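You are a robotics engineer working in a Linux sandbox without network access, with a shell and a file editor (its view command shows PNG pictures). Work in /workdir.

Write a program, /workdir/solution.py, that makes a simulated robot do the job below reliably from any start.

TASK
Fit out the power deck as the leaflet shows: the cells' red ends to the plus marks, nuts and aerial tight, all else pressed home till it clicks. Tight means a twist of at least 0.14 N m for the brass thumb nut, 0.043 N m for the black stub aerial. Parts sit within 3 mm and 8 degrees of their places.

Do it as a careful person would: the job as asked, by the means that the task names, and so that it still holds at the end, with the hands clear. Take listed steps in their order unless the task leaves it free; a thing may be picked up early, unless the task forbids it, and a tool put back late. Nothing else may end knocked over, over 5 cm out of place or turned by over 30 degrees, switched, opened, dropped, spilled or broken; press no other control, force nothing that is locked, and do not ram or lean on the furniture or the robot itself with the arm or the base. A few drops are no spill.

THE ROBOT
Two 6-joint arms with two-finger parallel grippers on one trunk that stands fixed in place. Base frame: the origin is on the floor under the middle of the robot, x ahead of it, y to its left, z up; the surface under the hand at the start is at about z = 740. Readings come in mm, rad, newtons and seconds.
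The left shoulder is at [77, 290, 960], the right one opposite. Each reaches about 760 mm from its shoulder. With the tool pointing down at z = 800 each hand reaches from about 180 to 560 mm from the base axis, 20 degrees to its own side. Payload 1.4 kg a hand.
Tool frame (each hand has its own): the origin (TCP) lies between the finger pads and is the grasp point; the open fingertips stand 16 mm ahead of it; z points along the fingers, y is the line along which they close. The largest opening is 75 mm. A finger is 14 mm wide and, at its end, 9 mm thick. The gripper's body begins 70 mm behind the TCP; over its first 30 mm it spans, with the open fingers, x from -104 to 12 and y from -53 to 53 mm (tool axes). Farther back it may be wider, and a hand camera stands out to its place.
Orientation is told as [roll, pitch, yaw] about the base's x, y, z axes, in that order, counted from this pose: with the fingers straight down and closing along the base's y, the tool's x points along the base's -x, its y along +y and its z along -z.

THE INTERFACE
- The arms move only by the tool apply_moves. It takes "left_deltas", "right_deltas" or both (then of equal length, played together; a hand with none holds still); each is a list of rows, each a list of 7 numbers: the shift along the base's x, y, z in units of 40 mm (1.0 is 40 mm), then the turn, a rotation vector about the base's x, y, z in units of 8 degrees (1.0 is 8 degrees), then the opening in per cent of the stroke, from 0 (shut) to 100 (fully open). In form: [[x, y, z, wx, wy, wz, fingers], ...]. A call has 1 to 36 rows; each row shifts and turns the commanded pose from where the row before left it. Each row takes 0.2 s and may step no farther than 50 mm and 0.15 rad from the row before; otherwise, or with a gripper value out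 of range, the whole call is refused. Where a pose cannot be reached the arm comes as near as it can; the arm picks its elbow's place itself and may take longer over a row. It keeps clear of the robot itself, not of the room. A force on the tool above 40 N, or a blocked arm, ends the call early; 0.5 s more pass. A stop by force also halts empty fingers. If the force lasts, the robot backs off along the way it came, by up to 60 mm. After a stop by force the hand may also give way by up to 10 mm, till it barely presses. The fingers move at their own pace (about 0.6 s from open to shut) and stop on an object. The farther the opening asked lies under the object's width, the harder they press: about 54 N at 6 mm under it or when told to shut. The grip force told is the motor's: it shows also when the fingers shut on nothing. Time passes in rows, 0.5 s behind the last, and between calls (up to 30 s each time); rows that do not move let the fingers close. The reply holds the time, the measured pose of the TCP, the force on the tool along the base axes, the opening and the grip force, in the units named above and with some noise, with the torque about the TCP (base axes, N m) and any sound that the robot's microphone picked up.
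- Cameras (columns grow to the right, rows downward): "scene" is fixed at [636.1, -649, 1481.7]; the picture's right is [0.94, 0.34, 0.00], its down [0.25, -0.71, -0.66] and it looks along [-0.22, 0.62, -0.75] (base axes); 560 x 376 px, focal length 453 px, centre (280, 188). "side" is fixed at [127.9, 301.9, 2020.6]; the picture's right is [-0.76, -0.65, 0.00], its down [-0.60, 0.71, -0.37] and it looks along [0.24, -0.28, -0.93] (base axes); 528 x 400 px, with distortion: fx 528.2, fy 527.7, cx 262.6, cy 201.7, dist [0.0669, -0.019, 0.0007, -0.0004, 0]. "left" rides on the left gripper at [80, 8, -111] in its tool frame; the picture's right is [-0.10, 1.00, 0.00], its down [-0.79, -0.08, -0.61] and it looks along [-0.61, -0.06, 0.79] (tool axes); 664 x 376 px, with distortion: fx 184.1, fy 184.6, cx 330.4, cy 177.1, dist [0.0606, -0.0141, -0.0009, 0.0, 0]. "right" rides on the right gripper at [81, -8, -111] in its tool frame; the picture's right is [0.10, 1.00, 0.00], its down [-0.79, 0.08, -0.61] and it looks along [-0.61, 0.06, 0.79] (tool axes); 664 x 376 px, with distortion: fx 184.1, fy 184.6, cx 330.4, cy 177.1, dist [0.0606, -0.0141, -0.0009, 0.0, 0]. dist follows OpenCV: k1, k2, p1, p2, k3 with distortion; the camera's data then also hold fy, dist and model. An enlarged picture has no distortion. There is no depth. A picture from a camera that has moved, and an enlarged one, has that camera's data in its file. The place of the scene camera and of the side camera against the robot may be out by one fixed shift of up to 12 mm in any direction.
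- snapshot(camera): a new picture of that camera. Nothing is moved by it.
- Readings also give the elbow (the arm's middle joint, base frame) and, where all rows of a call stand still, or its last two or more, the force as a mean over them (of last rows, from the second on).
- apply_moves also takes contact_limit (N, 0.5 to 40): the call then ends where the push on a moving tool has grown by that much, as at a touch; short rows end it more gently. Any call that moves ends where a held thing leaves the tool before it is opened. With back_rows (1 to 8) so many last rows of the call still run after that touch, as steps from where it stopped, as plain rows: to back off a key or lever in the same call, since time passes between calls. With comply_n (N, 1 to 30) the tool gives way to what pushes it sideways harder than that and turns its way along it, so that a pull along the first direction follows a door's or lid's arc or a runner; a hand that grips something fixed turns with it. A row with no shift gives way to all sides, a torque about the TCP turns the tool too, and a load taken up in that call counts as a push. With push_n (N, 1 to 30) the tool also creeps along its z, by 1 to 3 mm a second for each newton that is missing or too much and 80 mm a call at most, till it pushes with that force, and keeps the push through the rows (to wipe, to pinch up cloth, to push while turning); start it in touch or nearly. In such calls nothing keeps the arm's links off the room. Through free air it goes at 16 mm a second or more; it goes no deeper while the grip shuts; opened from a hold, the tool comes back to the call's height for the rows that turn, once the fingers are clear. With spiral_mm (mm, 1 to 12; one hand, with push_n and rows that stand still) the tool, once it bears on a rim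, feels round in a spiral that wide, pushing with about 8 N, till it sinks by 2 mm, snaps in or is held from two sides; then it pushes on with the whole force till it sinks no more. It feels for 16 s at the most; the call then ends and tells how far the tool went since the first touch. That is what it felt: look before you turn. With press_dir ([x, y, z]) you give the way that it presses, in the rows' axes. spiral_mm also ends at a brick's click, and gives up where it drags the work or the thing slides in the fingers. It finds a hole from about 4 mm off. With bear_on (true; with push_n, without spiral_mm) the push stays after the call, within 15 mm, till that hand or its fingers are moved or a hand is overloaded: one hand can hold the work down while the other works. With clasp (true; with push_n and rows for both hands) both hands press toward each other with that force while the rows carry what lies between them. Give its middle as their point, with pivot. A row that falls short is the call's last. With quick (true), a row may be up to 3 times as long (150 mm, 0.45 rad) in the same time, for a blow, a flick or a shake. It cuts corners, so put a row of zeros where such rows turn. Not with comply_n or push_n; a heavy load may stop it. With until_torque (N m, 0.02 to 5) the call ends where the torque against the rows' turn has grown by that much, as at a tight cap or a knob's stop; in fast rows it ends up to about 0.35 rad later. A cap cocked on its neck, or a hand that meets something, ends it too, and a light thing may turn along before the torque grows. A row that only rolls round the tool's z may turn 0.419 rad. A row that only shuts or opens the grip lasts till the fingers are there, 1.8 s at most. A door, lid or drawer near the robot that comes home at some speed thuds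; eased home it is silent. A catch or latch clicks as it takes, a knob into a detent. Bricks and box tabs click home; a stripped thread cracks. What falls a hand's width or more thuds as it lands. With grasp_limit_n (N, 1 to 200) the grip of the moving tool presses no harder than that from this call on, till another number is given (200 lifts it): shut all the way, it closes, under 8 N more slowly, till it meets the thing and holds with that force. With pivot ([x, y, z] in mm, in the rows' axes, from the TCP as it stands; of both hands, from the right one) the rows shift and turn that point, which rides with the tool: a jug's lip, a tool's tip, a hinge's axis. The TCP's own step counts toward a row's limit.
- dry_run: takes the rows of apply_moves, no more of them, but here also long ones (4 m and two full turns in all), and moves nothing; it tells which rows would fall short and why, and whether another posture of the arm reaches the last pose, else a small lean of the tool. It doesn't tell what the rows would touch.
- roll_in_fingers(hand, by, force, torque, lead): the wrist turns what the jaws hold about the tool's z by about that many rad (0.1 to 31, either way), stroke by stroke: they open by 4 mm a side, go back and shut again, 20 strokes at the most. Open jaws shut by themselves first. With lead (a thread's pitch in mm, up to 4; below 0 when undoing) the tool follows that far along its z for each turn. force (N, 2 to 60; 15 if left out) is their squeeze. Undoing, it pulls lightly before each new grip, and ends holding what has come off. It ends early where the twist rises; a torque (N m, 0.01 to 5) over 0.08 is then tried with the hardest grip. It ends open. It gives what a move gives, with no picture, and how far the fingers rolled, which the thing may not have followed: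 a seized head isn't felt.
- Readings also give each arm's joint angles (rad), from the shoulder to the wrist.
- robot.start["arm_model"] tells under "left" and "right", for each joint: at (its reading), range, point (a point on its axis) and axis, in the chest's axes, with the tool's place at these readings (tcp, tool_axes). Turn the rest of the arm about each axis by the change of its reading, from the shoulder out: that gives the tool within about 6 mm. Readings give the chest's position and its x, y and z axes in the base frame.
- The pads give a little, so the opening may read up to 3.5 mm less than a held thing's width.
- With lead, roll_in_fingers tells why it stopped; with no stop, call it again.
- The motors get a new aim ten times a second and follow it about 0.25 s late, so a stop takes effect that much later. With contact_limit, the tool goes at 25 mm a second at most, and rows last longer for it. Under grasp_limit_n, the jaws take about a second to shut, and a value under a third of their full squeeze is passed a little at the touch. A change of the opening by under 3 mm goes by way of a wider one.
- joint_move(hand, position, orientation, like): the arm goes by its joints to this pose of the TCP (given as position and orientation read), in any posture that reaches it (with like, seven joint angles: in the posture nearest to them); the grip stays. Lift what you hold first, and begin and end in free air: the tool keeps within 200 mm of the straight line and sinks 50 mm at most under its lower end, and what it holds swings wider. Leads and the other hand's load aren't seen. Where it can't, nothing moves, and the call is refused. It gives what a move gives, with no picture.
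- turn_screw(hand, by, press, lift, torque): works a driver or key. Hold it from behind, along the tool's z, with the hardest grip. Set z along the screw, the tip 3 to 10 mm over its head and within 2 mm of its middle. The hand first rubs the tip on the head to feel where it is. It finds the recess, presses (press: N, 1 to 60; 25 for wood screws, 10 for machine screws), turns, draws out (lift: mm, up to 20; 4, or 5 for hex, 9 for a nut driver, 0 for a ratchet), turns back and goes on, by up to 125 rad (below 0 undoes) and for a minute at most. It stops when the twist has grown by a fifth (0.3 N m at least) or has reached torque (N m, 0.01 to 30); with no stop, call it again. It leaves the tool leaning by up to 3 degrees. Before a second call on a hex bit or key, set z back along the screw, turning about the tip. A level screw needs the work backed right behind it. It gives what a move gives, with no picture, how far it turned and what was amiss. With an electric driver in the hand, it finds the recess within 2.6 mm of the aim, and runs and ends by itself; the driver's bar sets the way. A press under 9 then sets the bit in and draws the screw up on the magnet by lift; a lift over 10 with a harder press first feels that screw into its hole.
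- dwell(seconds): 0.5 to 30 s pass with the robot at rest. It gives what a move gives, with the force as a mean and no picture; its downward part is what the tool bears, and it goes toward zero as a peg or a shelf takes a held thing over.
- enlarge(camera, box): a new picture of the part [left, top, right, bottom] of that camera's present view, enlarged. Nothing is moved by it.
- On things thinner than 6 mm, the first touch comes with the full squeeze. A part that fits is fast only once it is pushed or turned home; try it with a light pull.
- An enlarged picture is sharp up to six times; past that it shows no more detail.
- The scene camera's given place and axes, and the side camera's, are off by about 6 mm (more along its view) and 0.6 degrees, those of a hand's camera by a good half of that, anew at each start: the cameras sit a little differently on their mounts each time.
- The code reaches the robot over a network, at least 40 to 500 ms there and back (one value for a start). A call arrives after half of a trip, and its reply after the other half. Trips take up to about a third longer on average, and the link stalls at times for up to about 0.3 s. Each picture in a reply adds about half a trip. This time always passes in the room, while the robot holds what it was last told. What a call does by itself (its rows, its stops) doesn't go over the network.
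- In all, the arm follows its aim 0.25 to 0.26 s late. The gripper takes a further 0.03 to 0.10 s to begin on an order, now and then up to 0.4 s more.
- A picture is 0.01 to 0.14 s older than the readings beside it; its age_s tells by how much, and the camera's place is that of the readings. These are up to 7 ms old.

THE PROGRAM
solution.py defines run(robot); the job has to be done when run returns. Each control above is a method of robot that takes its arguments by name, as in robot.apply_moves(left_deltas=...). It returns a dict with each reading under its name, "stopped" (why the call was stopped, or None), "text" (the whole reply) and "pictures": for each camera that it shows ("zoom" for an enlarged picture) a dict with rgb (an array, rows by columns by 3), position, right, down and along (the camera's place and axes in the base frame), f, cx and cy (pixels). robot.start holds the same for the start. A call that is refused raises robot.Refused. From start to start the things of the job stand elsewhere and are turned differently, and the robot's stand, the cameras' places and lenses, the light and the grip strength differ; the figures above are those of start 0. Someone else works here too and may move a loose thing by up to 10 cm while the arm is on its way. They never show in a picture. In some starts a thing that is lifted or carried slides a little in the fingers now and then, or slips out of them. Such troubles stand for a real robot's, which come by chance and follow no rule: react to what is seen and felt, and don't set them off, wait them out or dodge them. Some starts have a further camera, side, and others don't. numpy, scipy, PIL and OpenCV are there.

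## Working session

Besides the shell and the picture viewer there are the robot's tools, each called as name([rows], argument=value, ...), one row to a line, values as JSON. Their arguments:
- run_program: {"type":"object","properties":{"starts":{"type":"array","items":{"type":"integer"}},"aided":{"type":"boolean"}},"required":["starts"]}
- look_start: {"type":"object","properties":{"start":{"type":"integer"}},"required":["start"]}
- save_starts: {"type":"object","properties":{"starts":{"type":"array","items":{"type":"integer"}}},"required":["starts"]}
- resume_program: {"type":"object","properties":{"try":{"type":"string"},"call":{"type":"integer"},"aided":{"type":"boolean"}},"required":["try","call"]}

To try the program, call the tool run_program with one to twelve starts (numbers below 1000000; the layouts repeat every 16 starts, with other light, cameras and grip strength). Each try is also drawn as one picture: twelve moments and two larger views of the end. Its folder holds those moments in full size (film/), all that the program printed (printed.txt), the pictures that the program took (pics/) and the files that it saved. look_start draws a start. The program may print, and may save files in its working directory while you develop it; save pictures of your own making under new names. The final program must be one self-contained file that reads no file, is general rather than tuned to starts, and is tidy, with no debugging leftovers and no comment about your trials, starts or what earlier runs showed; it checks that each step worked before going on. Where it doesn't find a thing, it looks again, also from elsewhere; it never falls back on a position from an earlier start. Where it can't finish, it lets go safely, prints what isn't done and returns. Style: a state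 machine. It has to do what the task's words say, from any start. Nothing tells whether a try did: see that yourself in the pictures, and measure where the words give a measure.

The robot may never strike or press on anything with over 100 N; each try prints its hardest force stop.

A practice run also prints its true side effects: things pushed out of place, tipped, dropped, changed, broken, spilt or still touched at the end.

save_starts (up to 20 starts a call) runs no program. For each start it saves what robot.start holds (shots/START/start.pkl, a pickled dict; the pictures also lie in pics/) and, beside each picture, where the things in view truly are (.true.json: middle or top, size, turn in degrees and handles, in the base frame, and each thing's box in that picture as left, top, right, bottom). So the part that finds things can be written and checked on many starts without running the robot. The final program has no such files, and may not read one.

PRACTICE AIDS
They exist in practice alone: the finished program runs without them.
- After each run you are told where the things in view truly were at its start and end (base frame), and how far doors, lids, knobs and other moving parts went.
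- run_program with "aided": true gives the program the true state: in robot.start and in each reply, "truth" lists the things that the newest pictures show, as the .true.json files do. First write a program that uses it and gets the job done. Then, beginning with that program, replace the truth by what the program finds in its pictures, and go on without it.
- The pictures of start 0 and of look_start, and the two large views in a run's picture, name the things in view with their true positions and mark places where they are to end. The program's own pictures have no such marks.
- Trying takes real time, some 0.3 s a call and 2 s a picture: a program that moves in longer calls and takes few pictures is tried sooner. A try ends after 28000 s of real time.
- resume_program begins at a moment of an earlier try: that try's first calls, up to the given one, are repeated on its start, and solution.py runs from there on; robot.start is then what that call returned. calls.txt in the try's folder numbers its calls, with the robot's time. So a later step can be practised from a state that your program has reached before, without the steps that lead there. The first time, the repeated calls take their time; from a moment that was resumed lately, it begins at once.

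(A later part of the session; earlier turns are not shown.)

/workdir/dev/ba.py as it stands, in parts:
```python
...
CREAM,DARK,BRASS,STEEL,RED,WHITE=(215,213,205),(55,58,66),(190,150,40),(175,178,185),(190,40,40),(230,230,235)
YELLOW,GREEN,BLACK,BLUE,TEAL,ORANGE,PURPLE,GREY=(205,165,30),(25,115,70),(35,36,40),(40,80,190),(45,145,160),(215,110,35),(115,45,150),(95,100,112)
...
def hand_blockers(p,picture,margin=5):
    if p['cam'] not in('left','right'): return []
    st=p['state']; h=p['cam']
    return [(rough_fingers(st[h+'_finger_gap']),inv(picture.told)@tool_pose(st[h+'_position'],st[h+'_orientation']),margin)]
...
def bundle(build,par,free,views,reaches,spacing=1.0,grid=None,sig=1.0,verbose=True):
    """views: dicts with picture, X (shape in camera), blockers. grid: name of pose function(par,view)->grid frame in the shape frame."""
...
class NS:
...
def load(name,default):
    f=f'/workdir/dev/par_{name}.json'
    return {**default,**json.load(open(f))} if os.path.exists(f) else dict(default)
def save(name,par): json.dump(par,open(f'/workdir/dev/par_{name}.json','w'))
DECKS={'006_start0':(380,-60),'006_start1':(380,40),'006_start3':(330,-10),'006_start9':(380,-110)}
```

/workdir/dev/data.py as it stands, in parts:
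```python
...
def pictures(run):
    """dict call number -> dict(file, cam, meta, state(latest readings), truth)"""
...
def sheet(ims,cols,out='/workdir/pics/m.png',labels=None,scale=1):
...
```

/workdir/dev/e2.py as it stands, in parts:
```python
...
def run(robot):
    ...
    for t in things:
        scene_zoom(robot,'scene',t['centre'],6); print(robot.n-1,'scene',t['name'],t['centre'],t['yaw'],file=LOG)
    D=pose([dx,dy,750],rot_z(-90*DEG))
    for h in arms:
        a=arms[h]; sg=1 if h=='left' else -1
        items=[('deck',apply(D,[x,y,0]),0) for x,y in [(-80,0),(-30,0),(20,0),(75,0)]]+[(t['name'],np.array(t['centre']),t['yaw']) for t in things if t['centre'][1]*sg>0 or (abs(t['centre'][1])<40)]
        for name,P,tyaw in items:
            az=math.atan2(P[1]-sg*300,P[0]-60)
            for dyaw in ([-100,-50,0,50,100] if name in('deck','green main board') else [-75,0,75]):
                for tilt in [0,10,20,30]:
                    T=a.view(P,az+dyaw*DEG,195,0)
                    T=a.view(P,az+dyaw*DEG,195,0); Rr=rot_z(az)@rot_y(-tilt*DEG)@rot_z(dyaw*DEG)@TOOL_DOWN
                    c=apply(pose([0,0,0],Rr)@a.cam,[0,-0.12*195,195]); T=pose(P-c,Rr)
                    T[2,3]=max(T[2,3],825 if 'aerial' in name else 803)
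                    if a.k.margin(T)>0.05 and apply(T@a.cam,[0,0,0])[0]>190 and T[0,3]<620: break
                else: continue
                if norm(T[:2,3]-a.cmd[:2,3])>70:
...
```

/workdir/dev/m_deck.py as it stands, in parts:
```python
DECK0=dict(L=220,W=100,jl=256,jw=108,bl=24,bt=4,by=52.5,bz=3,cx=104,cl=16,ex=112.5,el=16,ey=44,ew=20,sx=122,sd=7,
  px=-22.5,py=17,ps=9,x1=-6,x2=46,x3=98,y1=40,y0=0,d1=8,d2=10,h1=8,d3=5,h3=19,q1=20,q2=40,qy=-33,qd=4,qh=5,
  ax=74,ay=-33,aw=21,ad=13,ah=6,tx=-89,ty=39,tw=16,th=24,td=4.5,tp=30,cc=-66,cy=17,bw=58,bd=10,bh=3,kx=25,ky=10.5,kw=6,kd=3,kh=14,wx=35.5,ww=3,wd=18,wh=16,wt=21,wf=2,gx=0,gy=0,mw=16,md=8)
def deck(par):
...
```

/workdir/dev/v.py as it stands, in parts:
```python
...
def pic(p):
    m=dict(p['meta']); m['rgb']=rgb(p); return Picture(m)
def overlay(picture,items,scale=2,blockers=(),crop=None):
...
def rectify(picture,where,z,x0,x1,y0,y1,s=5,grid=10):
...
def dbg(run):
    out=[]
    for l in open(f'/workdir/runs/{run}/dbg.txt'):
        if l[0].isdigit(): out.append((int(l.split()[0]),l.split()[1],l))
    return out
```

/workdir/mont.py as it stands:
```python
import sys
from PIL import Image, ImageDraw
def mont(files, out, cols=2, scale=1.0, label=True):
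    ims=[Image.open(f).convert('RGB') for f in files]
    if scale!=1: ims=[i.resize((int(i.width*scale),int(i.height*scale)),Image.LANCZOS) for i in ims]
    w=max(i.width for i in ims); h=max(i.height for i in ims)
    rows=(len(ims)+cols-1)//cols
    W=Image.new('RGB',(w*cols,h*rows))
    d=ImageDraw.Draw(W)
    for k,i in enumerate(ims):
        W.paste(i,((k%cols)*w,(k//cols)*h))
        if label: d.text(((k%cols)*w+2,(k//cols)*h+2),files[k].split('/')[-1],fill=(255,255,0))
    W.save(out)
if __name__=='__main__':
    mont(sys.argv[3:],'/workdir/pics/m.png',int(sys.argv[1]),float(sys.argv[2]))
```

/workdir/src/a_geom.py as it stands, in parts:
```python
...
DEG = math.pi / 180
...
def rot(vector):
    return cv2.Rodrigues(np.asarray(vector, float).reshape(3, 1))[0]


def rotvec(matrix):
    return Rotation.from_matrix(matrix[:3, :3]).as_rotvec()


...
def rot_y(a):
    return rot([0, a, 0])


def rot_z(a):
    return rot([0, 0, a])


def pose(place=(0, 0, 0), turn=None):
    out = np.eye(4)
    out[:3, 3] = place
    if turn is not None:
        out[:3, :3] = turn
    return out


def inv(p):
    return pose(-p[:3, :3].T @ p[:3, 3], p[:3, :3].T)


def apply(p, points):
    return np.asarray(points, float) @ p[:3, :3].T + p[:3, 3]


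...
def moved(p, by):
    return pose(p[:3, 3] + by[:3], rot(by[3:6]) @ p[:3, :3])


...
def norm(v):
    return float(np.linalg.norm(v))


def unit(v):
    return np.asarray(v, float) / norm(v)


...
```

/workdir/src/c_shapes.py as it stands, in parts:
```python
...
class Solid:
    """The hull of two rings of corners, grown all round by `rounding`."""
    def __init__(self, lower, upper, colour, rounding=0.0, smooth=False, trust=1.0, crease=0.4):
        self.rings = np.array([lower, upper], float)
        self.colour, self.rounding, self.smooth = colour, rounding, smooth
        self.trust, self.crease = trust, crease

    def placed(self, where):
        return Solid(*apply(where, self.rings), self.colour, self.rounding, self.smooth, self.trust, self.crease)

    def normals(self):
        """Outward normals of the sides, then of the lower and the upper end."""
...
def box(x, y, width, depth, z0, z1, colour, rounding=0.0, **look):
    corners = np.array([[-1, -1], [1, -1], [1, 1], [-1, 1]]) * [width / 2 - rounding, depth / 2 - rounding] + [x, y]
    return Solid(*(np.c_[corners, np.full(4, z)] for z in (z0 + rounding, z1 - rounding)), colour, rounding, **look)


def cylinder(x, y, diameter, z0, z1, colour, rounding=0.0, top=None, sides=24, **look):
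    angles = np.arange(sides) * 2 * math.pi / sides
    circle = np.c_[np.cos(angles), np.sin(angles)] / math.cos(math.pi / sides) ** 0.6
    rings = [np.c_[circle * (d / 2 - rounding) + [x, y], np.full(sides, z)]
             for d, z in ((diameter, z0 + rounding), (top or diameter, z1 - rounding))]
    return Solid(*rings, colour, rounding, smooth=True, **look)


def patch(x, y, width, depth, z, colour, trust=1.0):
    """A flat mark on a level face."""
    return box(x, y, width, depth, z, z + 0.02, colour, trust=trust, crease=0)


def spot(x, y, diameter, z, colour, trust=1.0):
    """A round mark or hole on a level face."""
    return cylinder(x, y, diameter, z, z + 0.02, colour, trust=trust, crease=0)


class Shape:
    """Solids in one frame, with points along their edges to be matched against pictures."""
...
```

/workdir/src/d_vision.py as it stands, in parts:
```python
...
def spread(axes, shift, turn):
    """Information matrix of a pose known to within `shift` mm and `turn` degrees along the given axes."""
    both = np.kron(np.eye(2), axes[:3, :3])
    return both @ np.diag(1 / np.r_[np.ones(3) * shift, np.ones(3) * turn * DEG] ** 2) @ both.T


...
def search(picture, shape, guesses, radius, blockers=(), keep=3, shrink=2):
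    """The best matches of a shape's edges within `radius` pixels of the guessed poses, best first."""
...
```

```bash
cd /workdir; cat > t1.py <<'EOF'
exec(open('dev/ba.py').read()); exec(open('dev/m_deck.py').read())
par=load('deck',DECK0); V=pickle.load(open('dev/views_deck.pkl','rb')); PP={r:pictures(r) for r in DECKS}
views=[v for i,v in enumerate(V) if (i//2)%5==(0 if v['run']=='006_start0' else 2 if v['run']=='006_start1' else 4 if v['run']=='006_start3' else 1) or (i//2)%7==3]
for v in views:
    q=PP[v['run']][v['n']]; v['picture']=pic(q); v['blockers']=hand_blockers(q,v['picture'])
free=[k for k in par if k not in('L','W','mw','md','gx','gy')]
par=bundle(deck,par,free,views,[8,8,6,6,5,4,4,3,3],spacing=1.3)
save('deck',par); sh=Shape(deck(par),1.0)
sel=[views[i] for i in (0,3,5,6)]
sheet([overlay(v['picture'],[(sh,v['X'])],1.5,v['blockers']) for v in sel],2)
cv2.imwrite('pics/r.png',np.vstack([rectify(v['picture'],v['X'],-8,-160,160,-90,90,s=3)[:,:,::-1] for v in (views[0],views[6])]))
EOF
time python3 t1.py
```

```text
views 102 rms 0.45 grid None score 0.77 jl=256.38 jw=109.61 bl=23.83 bt=5.09 by=52.86 bz=3.26 cx=103.85 cl=14.46 ex=112.91 el=15.92 ey=45.09 ew=20.34 sx=122.19 sd=7.01 px=-22.98 py=17.06 ps=8.94 x1=-5.94 x2=46.06 x3=98.14 y1=40.94 y0=-0.01 d1=7.88 d2=10.19 h1=8.10 d3=4.72 h3=17.73 q1=20.06 q2=40.08 qy=-32.99 qd=3.83 qh=5.68 ax=74.09 ay=-32.98 aw=19.34 ad=12.36 ah=7.05 tx=-88.15 ty=39.34 tw=15.51 th=23.42 td=3.77 tp=29.98 cc=-66.06 cy=17.04 bw=56.08 bd=9.99 bh=4.29 kx=24.08 ky=10.92 kw=5.94 kd=2.92 kh=13.31 wx=35.25 ww=3.72 wd=18.13 wh=17.17 wt=19.94 wf=1.43
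real	2m37.272s
user	4m1.912s
sys	0m9.727s
```

View /workdir/pics/m.png

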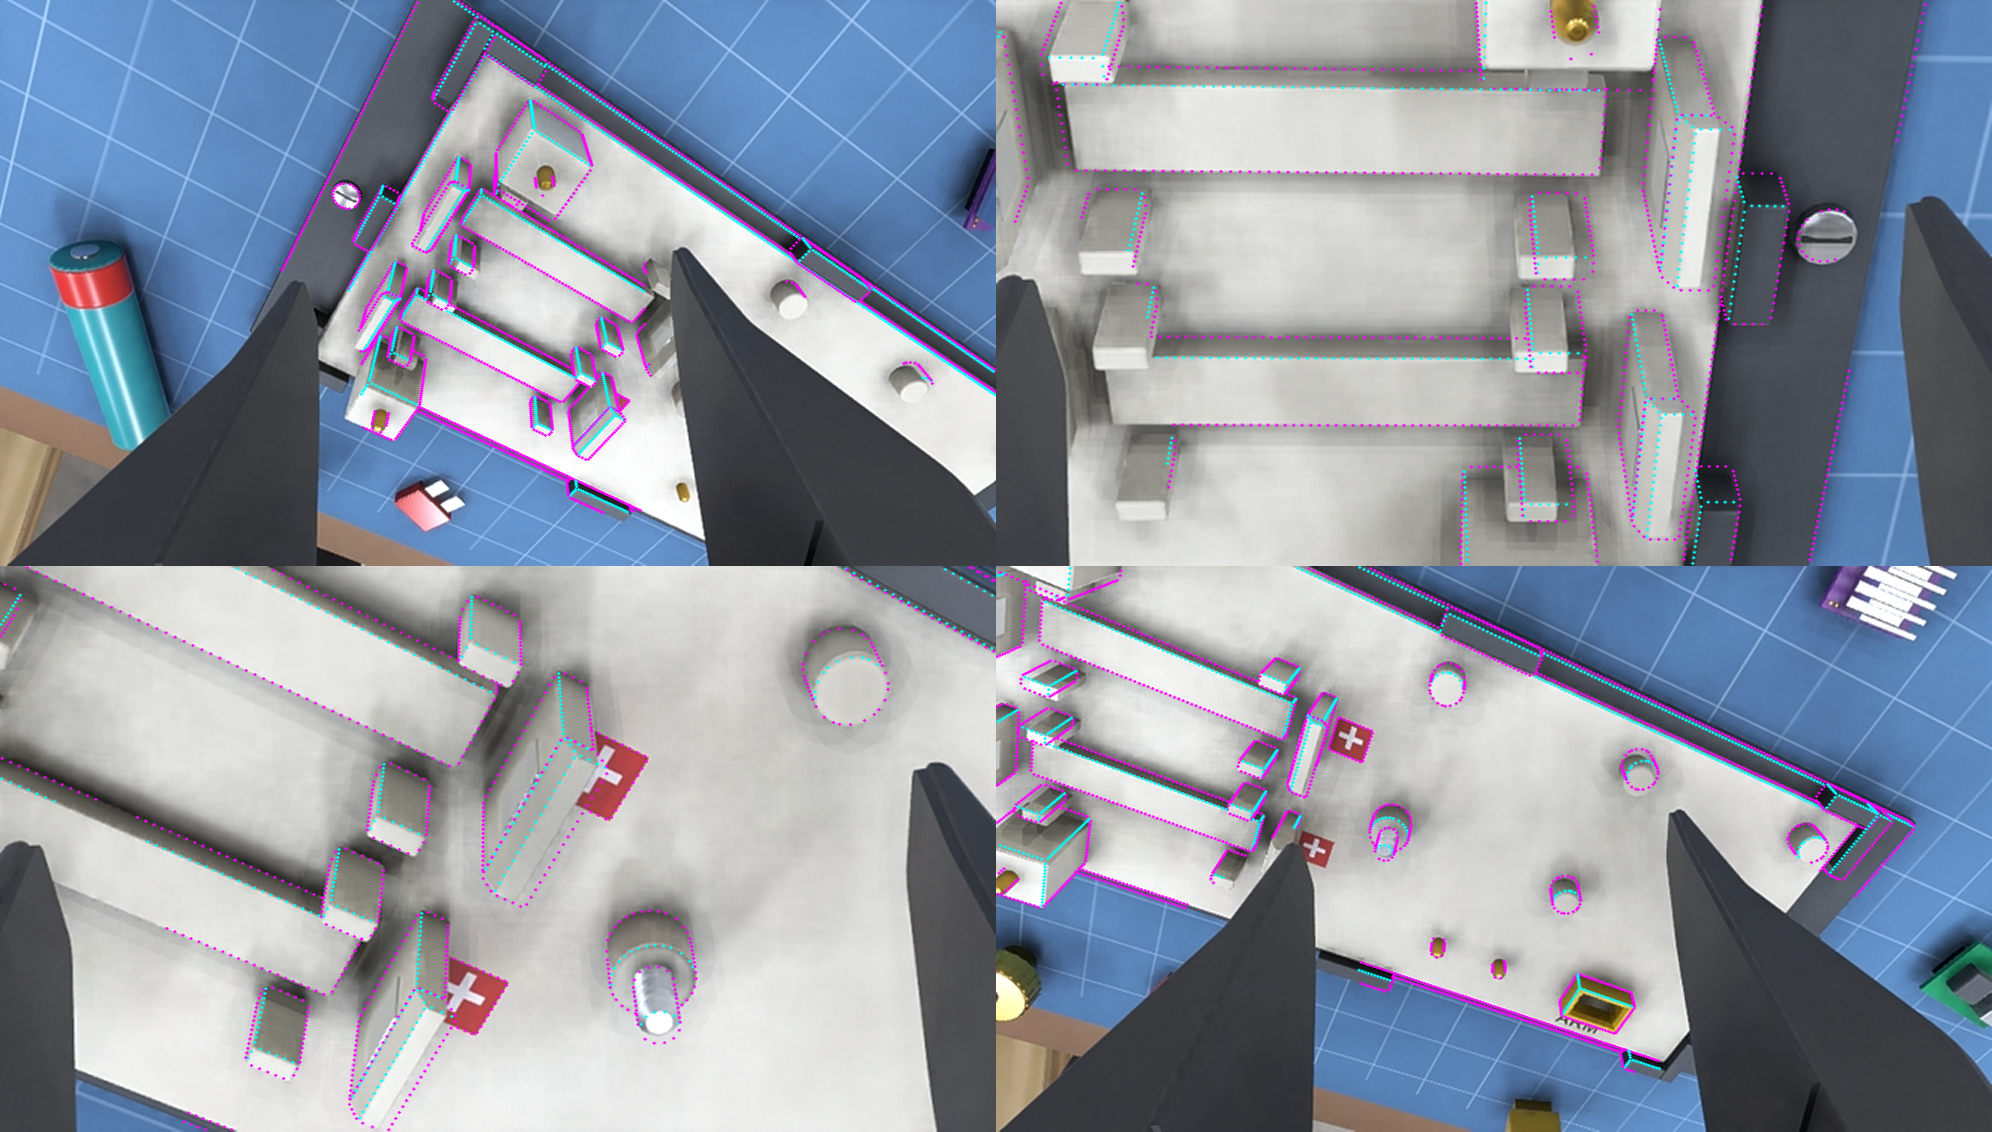

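```bash
cd /workdir; sed -i '1i import os; os.environ["OPENBLAS_NUM_THREADS"]="1"' dev/v.py; cat > t1.py <<'EOF'
exec(open('dev/ba.py').read()); exec(open('dev/m_deck.py').read())
par=load('deck',DECK0); V=pickle.load(open('dev/views_deck.pkl','rb')); PP={r:pictures(r) for r in DECKS}; sh=Shape(deck(par),1.3)
ims=[]
for v in V:
    q=PP[v['run']][v['n']]
    c=apply(v['X'],[74,-33,6]); m=q['meta']; u=c[:2]/c[2]*m['f']+[m['cx'],m['cy']]
    if v['z']=='6' and 90<u[0]<570 and 60<u[1]<316 and len(ims)<4:
        p=pic(q); F=Fit(p,sh,v['X'],v['X'],spread(v['X'],1,1),hand_blockers(q,p),reaches=(4,3))
        ims.append(rectify(p,F.pose,7,59,89,-48,-18,s=12,grid=2))
sheet(ims,4,'pics/a.png')
ims=[]
for n in (178,223):
    v=[v for v in V if v['run']=='006_start0' and v['n']==n][0]; q=PP[v['run']][n]; p=pic(q); F=Fit(p,sh,v['X'],v['X'],spread(v['X'],1,1),hand_blockers(q,p),reaches=(4,3))
    ims.append(rectify(p,F.pose,-8,*((-190,0,-80,110) if n==178 else (0,190,-95,95)),s=3.8))
sheet(ims,2,'pics/b.png')
EOF
python3 t1.py; python3 mont.py 1 1 pics/b.png pics/a.png; python3 -c "
from PIL import Image
i=Image.open('/workdir/pics/m.png'); i.crop((0,0,i.width,1090)).save('/workdir/pics/m.png')"
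```

```text
(no output)
```

View /workdir/pics/m.png

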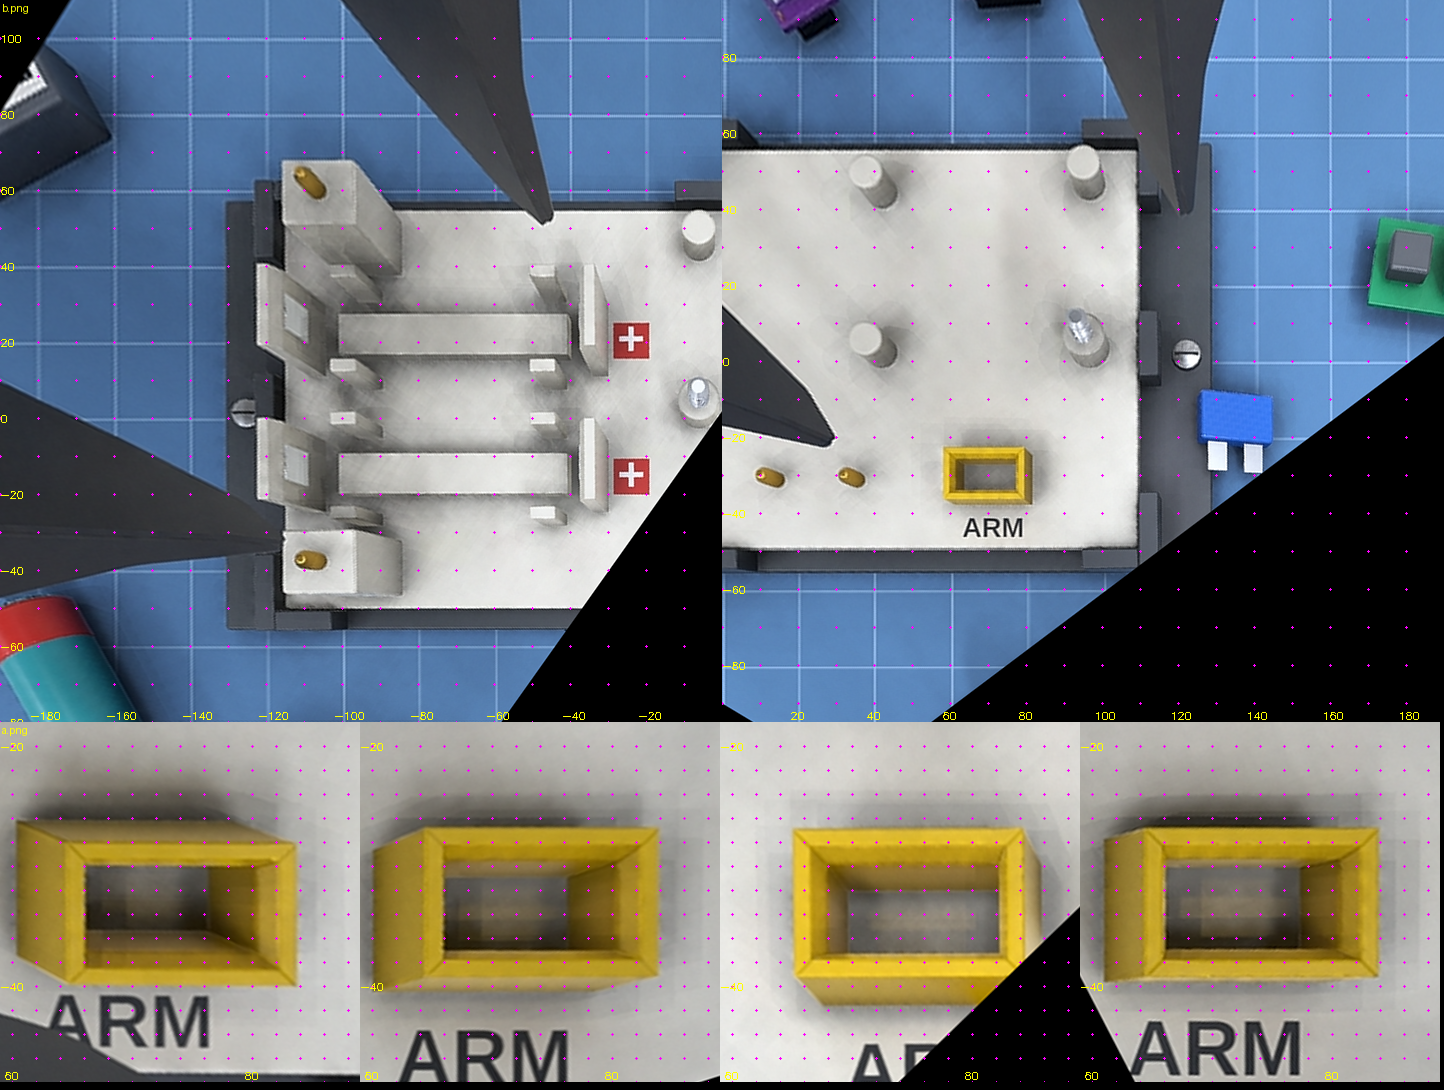

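```bash
cd /workdir; python3 - <<'EOF'
s=open('src/c_shapes.py').read()
s=s.replace('''        self.rings = np.array([lower, upper], float)
''','''        self.rings = np.array([lower, upper], float)
        if self.normals()[-1] @ (self.rings[1].mean(0) - self.rings[0].mean(0)) < 0:
            self.rings = self.rings[:, ::-1]
''')
s=s.replace('''def patch(x''','''def socket(x, y, width, depth, z0, z1, colour, wall=2.5, lead=1.2, **look):
    """Four walls round a hole, bevelled at its mouth."""
    section = [(0, z0), (0, z1), (wall - lead, z1), (wall, z1 - lead), (wall, z0)]
    mitres = [[(x + i * (width / 2 - inset), y + j * (depth / 2 - inset), z) for inset, z in section]
              for i, j in ((-1, -1), (1, -1), (1, 1), (-1, 1))]
    return [Solid(mitres[k - 1], mitres[k], colour, **look) for k in range(4)]


def patch(x''')
open('src/c_shapes.py','w').write(s)
EOF
cat > dev/m_parts.py <<'EOF'
ALONG_X=pose(turn=rot_y(90*DEG))
def m_board(par):
    p=NS(par); t=p.t
    S=[box(0,0,p.L,p.W,0,t,GREEN),cylinder(p.cx,p.cy,p.cd,t,p.ch,DARK,0.4,sides=16)]
    S+=[spot(s*p.hx,p.hy,p.hd,t,DARK) for s in (1,-1)]
    k=dict(wall=p.wall,lead=p.lead)
    for x in (p.d1,p.d2): S+=socket(x,p.dy,p.dw,p.dd,t,p.dh,BLACK,**k)
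    S+=socket(p.ux,p.uy,p.uw,p.ud,t,p.dh,BLACK,**k)+socket(p.rx,p.ry,p.rw,p.rd,t,p.rh,BLACK,**k)
    for x,c in ((p.f1,RED),(p.f2,BLUE)): S+=socket(x,p.fy,p.fw,p.fd,t,p.fh,c,wall=p.fwall,lead=p.flead)
    return S
def m_nut(par):
    p=NS(par); return [cylinder(0,0,p.D,p.z1,p.H,BRASS,0.4,sides=32),cylinder(0,0,p.d,0,p.z1+0.5,BRASS,0.4),spot(0,0,p.hd,p.H,DARK,0.7)]
def m_cell(par):
    p=NS(par); up=pose([0,0,p.D/2])@ALONG_X
    return [s.placed(up) for s in [cylinder(0,0,p.D,-p.L/2,p.x2,TEAL,p.r,sides=32),cylinder(0,0,p.D+0.1,p.x1,p.x3,RED,sides=32,crease=1),cylinder(0,0,p.bd,p.x2-1,p.L/2,STEEL,sides=12,trust=0.3)]]
def m_clamp(par):
    p=NS(par); return [box(0,0,p.W,p.L,p.z0,p.H,ORANGE,p.r)]
def m_driver(par):
    p=NS(par); S=[box(0,0,p.pw,p.pd,0,p.z1,BLACK),box(0,0,p.W,p.L,p.z1,p.z2,PURPLE),box(0,0,4*p.fs+p.ft,p.fl,p.z2,p.z3,STEEL,trust=0.4)]
    return S+[box(i*p.fs,0,p.ft,p.fl,p.z3-0.3,p.H,STEEL,trust=0.6) for i in range(-2,3)]
def m_charger(par):
    p=NS(par); return [box(p.px,0,p.pw,p.pd,0,p.z1,BLACK),box(p.px,0,p.L,p.W,p.z1,p.z2,GREEN),box(p.ux,p.uy,p.uw,p.ud,p.z2,p.H,STEEL,p.ur),box(p.ix,p.iy,p.iw,p.id,p.z2,p.ih,DARK,p.ir)]
def m_relay(par):
    p=NS(par); return [box(0,0,p.pw,p.pd,0,p.z1+0.3,BLACK),box(0,0,p.L,p.W,p.z1,p.H,BLACK,p.r)]
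def m_receiver(par):
    p=NS(par); return [box(0,0,p.L,p.W,0,p.H,GREY,p.r),cylinder(p.sx,0,p.sd,p.H-1,p.sh,BRASS,0.7,sides=16),patch(p.lx,0,p.lw,p.ld,p.H+0.05,WHITE)]
def m_link(par):
    p=NS(par); S=[box(0,0,p.pw,p.pd,0,p.z1+0.3,YELLOW),box(0,0,p.L,p.W,p.z1,p.H,YELLOW,p.r)]
    c=np.arange(8)*np.pi/4; rings=[]
    for a,z in [(0,p.H-1)]+[(a,p.lz) for a in np.linspace(0,np.pi,7)]+[(np.pi,p.H-1)]:
        rr=p.lr+p.lt*np.cos(c); rings.append(np.c_[rr*np.cos(a),p.lt*np.sin(c),z+rr*np.sin(a)])
    return S+[Solid(a,b,RED,smooth=True,trust=0.4,crease=0) for a,b in zip(rings,rings[1:])]
def m_aerial(par):
    p=NS(par); return [cylinder(0,0,p.D,0,p.z1,BRASS,0.3,crease=0.6),cylinder(0,0,p.d,p.z1,p.z2,BLACK,crease=0),cylinder(0,0,p.d,p.z2,p.z3,BLACK,top=p.d3,crease=0),cylinder(0,0,p.w1,p.z3-1,p.H,BLACK,0.6,top=p.w2,sides=12,crease=0)]
def m_fuse(par,c=RED):
    p=NS(par); return [box(0,0,p.T,p.W,p.z1,p.H,c,p.r)]+[box(0,s*p.by,p.bt,p.bw,0,p.z1+0.3,STEEL) for s in (1,-1)]
MODELS=dict(
 board=(m_board,dict(L=120,W=58,t=1.6,cx=53,cy=17,cd=8,ch=11,hx=52,hy=-19,hd=6.5,d1=-44,d2=-14,dy=14,dw=16,dd=22,dh=8.6,ux=27,uy=14,uw=30,ud=19,rx=22,ry=-17,rw=17.4,rd=15.4,rh=8.6,f1=-26,f2=-4,fy=-16,fw=8,fd=21,fh=8.6,wall=2.5,lead=1.2,fwall=2.5,flead=1.2)),
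 nut=(m_nut,dict(D=22,z1=10,H=18,d=12,hd=6.5)),cell=(m_cell,dict(D=18,L=65,x1=22,x2=31.5,x3=30.5,r=0.8,bd=6)),clamp=(m_clamp,dict(W=16,L=94,z0=0,H=11,r=1)),
 driver=(m_driver,dict(pw=10,pd=16,z1=7,z2=8.6,W=16,L=22,z3=11,fs=3,ft=1.2,fl=14,H=20)),
 charger=(m_charger,dict(px=0,pw=24,pd=14,z1=7,z2=8.6,L=32,W=22,ux=9.5,uy=0,uw=14,ud=14,H=16,ur=0.7,ix=-9,iy=0,iw=10,id=10,ih=14.5,ir=1)),
 relay=(m_relay,dict(pw=12,pd=10,z1=7,L=18,W=16,H=25,r=1)),receiver=(m_receiver,dict(L=36,W=22,H=15,r=1.5,sx=9,sd=6,sh=21,lx=-8,lw=15,ld=14)),
 link=(m_link,dict(pw=14,pd=7,z1=7,L=19,W=12,H=23,r=1,lz=26,lr=5,lt=1.8)),aerial=(m_aerial,dict(D=15,z1=8,d=14,z2=22,z3=30,d3=6.5,w1=5.5,w2=4.5,H=62)),
 fuse=(m_fuse,dict(T=6,W=19,z1=7,H=20,r=1,by=4.7,bt=0.8,bw=5.2)))
NAMES=dict(board='main board',nut='thumb nut',cell='round cell',clamp='cell clamp',driver='motor driver',charger='charger',relay='relay',receiver='receiver',link='arming link',aerial='aerial',fuse=' fuse')
def table_pose(kind,c,yaw,flip=0):
    if kind=='fuse':
        R=rot_z(yaw*DEG+flip*np.pi)@rot_y(90*DEG); return pose(np.array([c[0],c[1],743])-R@[0,0,10],R)
    return pose([c[0],c[1],750 if kind=='board' else 740],rot_z(yaw*DEG))
EOF
cat > dev/fit_parts.py <<'EOF'
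exec(open('dev/ba.py').read()); exec(open('dev/m_parts.py').read())
PP={r:pictures(r) for r in DECKS}
def collect(kind,build,par):
    sh=Shape(build(par),0.8); views=[]; last=None
    for run,(dx,dy) in DECKS.items():
        P=PP[run]
        for n,h,l in dbg(run):
            if NAMES[kind] not in l or n not in P or h=='scene': continue
            c=eval(l[l.index('['):l.index(']')+1]); yaw=float(l[l.index(']')+1:].split()[0])
            if c[2] in(745,757) and kind in('fuse','cell'): continue
            if not any(t['name'].endswith(NAMES[kind].split()[-1]) or kind=='charger' for t in P[n]['truth'] if norm(np.array(t['centre'])-c)<3): continue
            p=pic(P[n]); B=hand_blockers(P[n],p); best=None
            for flip in ((0,1) if kind=='fuse' else (0,)):
                T=table_pose(kind,c,yaw,flip); g=inv(p.told)@T; up=inv(p.told)[:3,2]
                gs=[moved(g,np.r_[dz*unit(g[:3,3]),up*a*DEG]) for a in (-4,0,4) for dz in (-10,0,10)]
                if kind=='board' and l.split()[-1]=='6': f=[(1,last)]
                else: f=search(p,sh,gs,150 if l.split()[-1]=='6' else 70,B,keep=3,shrink=3 if l.split()[-1]=='6' else 2)
                for s,x in f:
                    F=Fit(p,sh,x,x,spread(g,5,2),B,reaches=(8,5,3))
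                    if best is None or F.score>best[0].score: best=(F,T)
            F,T=best; last=F.pose
            views.append(dict(run=run,n=n,h=h,picture=p,blockers=B,X=F.pose,score=F.score,key=f'{run[-1]}_{c[0]:.0f}',T=T,D=pose([dx,dy,740]),told=p.told))
    return views
def part_grid(par,v):
    k=v['key']; T=v['T']; c=pose(T[:3,3]); return inv(pose([par['x'+k],par['y'+k],0])@c@pose(turn=rot_z(par['a'+k]*DEG))@inv(c)@T)@v['D']
if __name__=='__main__':
  ims=[]
  for kind in sys.argv[1:]:
    build,par0=MODELS[kind]; par=load(kind,par0); views=collect(kind,build,par)
    med=np.median([v['score'] for v in views]); views=[v for v in views if v['score']>med*0.75]
    fixed=dict(board=['L'],nut=['D'],cell=['L','bd'],clamp=['L'],driver=['L'],charger=['W','pw','pd'],relay=['L'],receiver=['L'],link=['L'],aerial=['H'],fuse=['W'])[kind]
    free=[k for k in par0 if k not in fixed]
    par=bundle(build,par,free,views,[10,8,8,6,5,4,4,3],spacing=0.8,verbose=False,sig=0.7)
    extra=[a+k for k in {v['key'] for v in views} for a in 'xya']; par.update({k:0.0 for k in extra})
    if kind in('nut','aerial','cell'):
        for v in views:  # turn about the free axis to the told attitude
            g=inv(v['told'])@v['T']; ax=0 if kind=='cell' else 2; d=rotvec(inv(v['X'])@g); c=pose([0,0,9] if kind=='cell' else [0,0,0]); v['X']=v['X']@c@pose(turn=rot(np.eye(3)[ax]*d[ax]))@inv(c)
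    for v in views: v['X0']=v['X']
    free=[k for k in par0 if k not in('bd',) and not(kind=='charger' and k in('pw','pd'))]
    par=bundle(build,par,free+extra,views,[20,16,12,10,8,6,5,4,3,3,3],spacing=0.8,grid=part_grid,verbose=False,sig=0.7)
    print(kind,end=' '); par=bundle(build,par,free,views,[3],spacing=0.8,grid=part_grid,sig=0.7)
    save(kind,{k:par[k] for k in par0}); sh=Shape(build(par),0.7)
    pickle.dump([{k:x for k,x in v.items() if k not in('picture','blockers')}|{'G':part_grid(par,v)} for v in views],open(f'dev/views_{kind}.pkl','wb'))
    ims=[overlay(v['picture'],[(sh,v['X'])],*((1.5,v['blockers'],220) if kind not in('board','cell','clamp','aerial') else (330/376,v['blockers'],376))) for v in views[1::max(1,len(views)//3)][:3]]
    sheet(ims,3,f'pics/fit_{kind}.png')
EOF
(python3 dev/fit_parts.py nut cell clamp driver charger relay > /tmp/a.txt 2>&1 &) ; python3 dev/fit_parts.py receiver link aerial fuse board; sleep 20; cat /tmp/a.txt; python3 mont.py 2 1 pics/fit_*.png
```

```text
receiver views 9 rms 0.4 grid 0.13 score 0.84 L=35.98 W=22.01 H=14.86 r=1.68 sx=8.96 sd=5.83 sh=19.79 lx=-8.01 lw=16.02 ld=14.02
link views 14 rms 0.44 grid 0.13 score 0.77 pw=13.29 pd=6.29 z1=6.91 L=18.88 W=11.92 H=20.53 r=1.02 lz=26.51 lr=4.55 lt=1.80
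aerial views 12 rms 0.43 grid 0.1 score 0.84 D=14.41 z1=8.32 d=13.82 z2=22.47 z3=30.70? d3=5.57? w1=5.68 w2=4.63 H=62.42
fuse views 22 rms 0.46 grid 0.12 score 0.86 T=4.54 W=18.85 z1=7.27 H=19.45 r=0.26 by=4.74 bt=-0.03 bw=4.97?
board views 39 rms 0.39 grid 0.09 score 0.87 L=119.82 W=57.75 t=1.75 cx=51.91 cy=17.99 cd=7.68 ch=10.46 hx=52.00 hy=-19.04 hd=5.95 d1=-44.01 d2=-14.00 dy=14.06 dw=15.71 dd=21.72 dh=8.78 ux=25.98 uy=14.06 uw=27.31 ud=17.35 rx=21.99 ry=-16.93 rw=17.31 rd=15.33 rh=8.78 f1=-26.01 f2=-4.01 fy=-15.93 fw=7.80 fd=20.78 fh=8.69 wall=2.33 lead=1.15 fwall=2.80 flead=1.49
nut views 24 rms 0.53 grid 0.1 score 0.88 D=22.25 z1=9.01 H=17.42 d=11.10 hd=5.80
cell views 19 rms 0.33 grid 0.2 score 0.92 D=17.95 L=64.87 x1=19.42 x2=30.60 x3=30.56 r=0.83
clamp views 12 rms 0.17 grid 0.11 score 0.99 W=16.04 L=94.03 z0=-0.35 H=10.29 r=0.63
driver views 24 rms 0.38 grid 0.16 score 0.86 pw=8.32 pd=14.69 z1=7.17 z2=8.49 W=16.01 L=21.90 z3=9.02 fs=3.20 ft=1.09 fl=13.86 H=19.61
charger views 12 rms 0.4 grid 0.15 score 0.89 px=-0.61 z1=7.09 z2=8.50 L=31.75 W=21.85 ux=8.84 uy=0.02 uw=14.72 ud=13.86 H=15.84 ur=0.62 ix=-8.56 iy=0.01 iw=10.03 id=10.09 ih=15.15 ir=1.56
relay views 14 rms 0.39 grid 0.1 score 0.85 pw=11.33 pd=9.39 z1=6.87 L=17.73 W=15.79 H=24.68 r=0.85
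```

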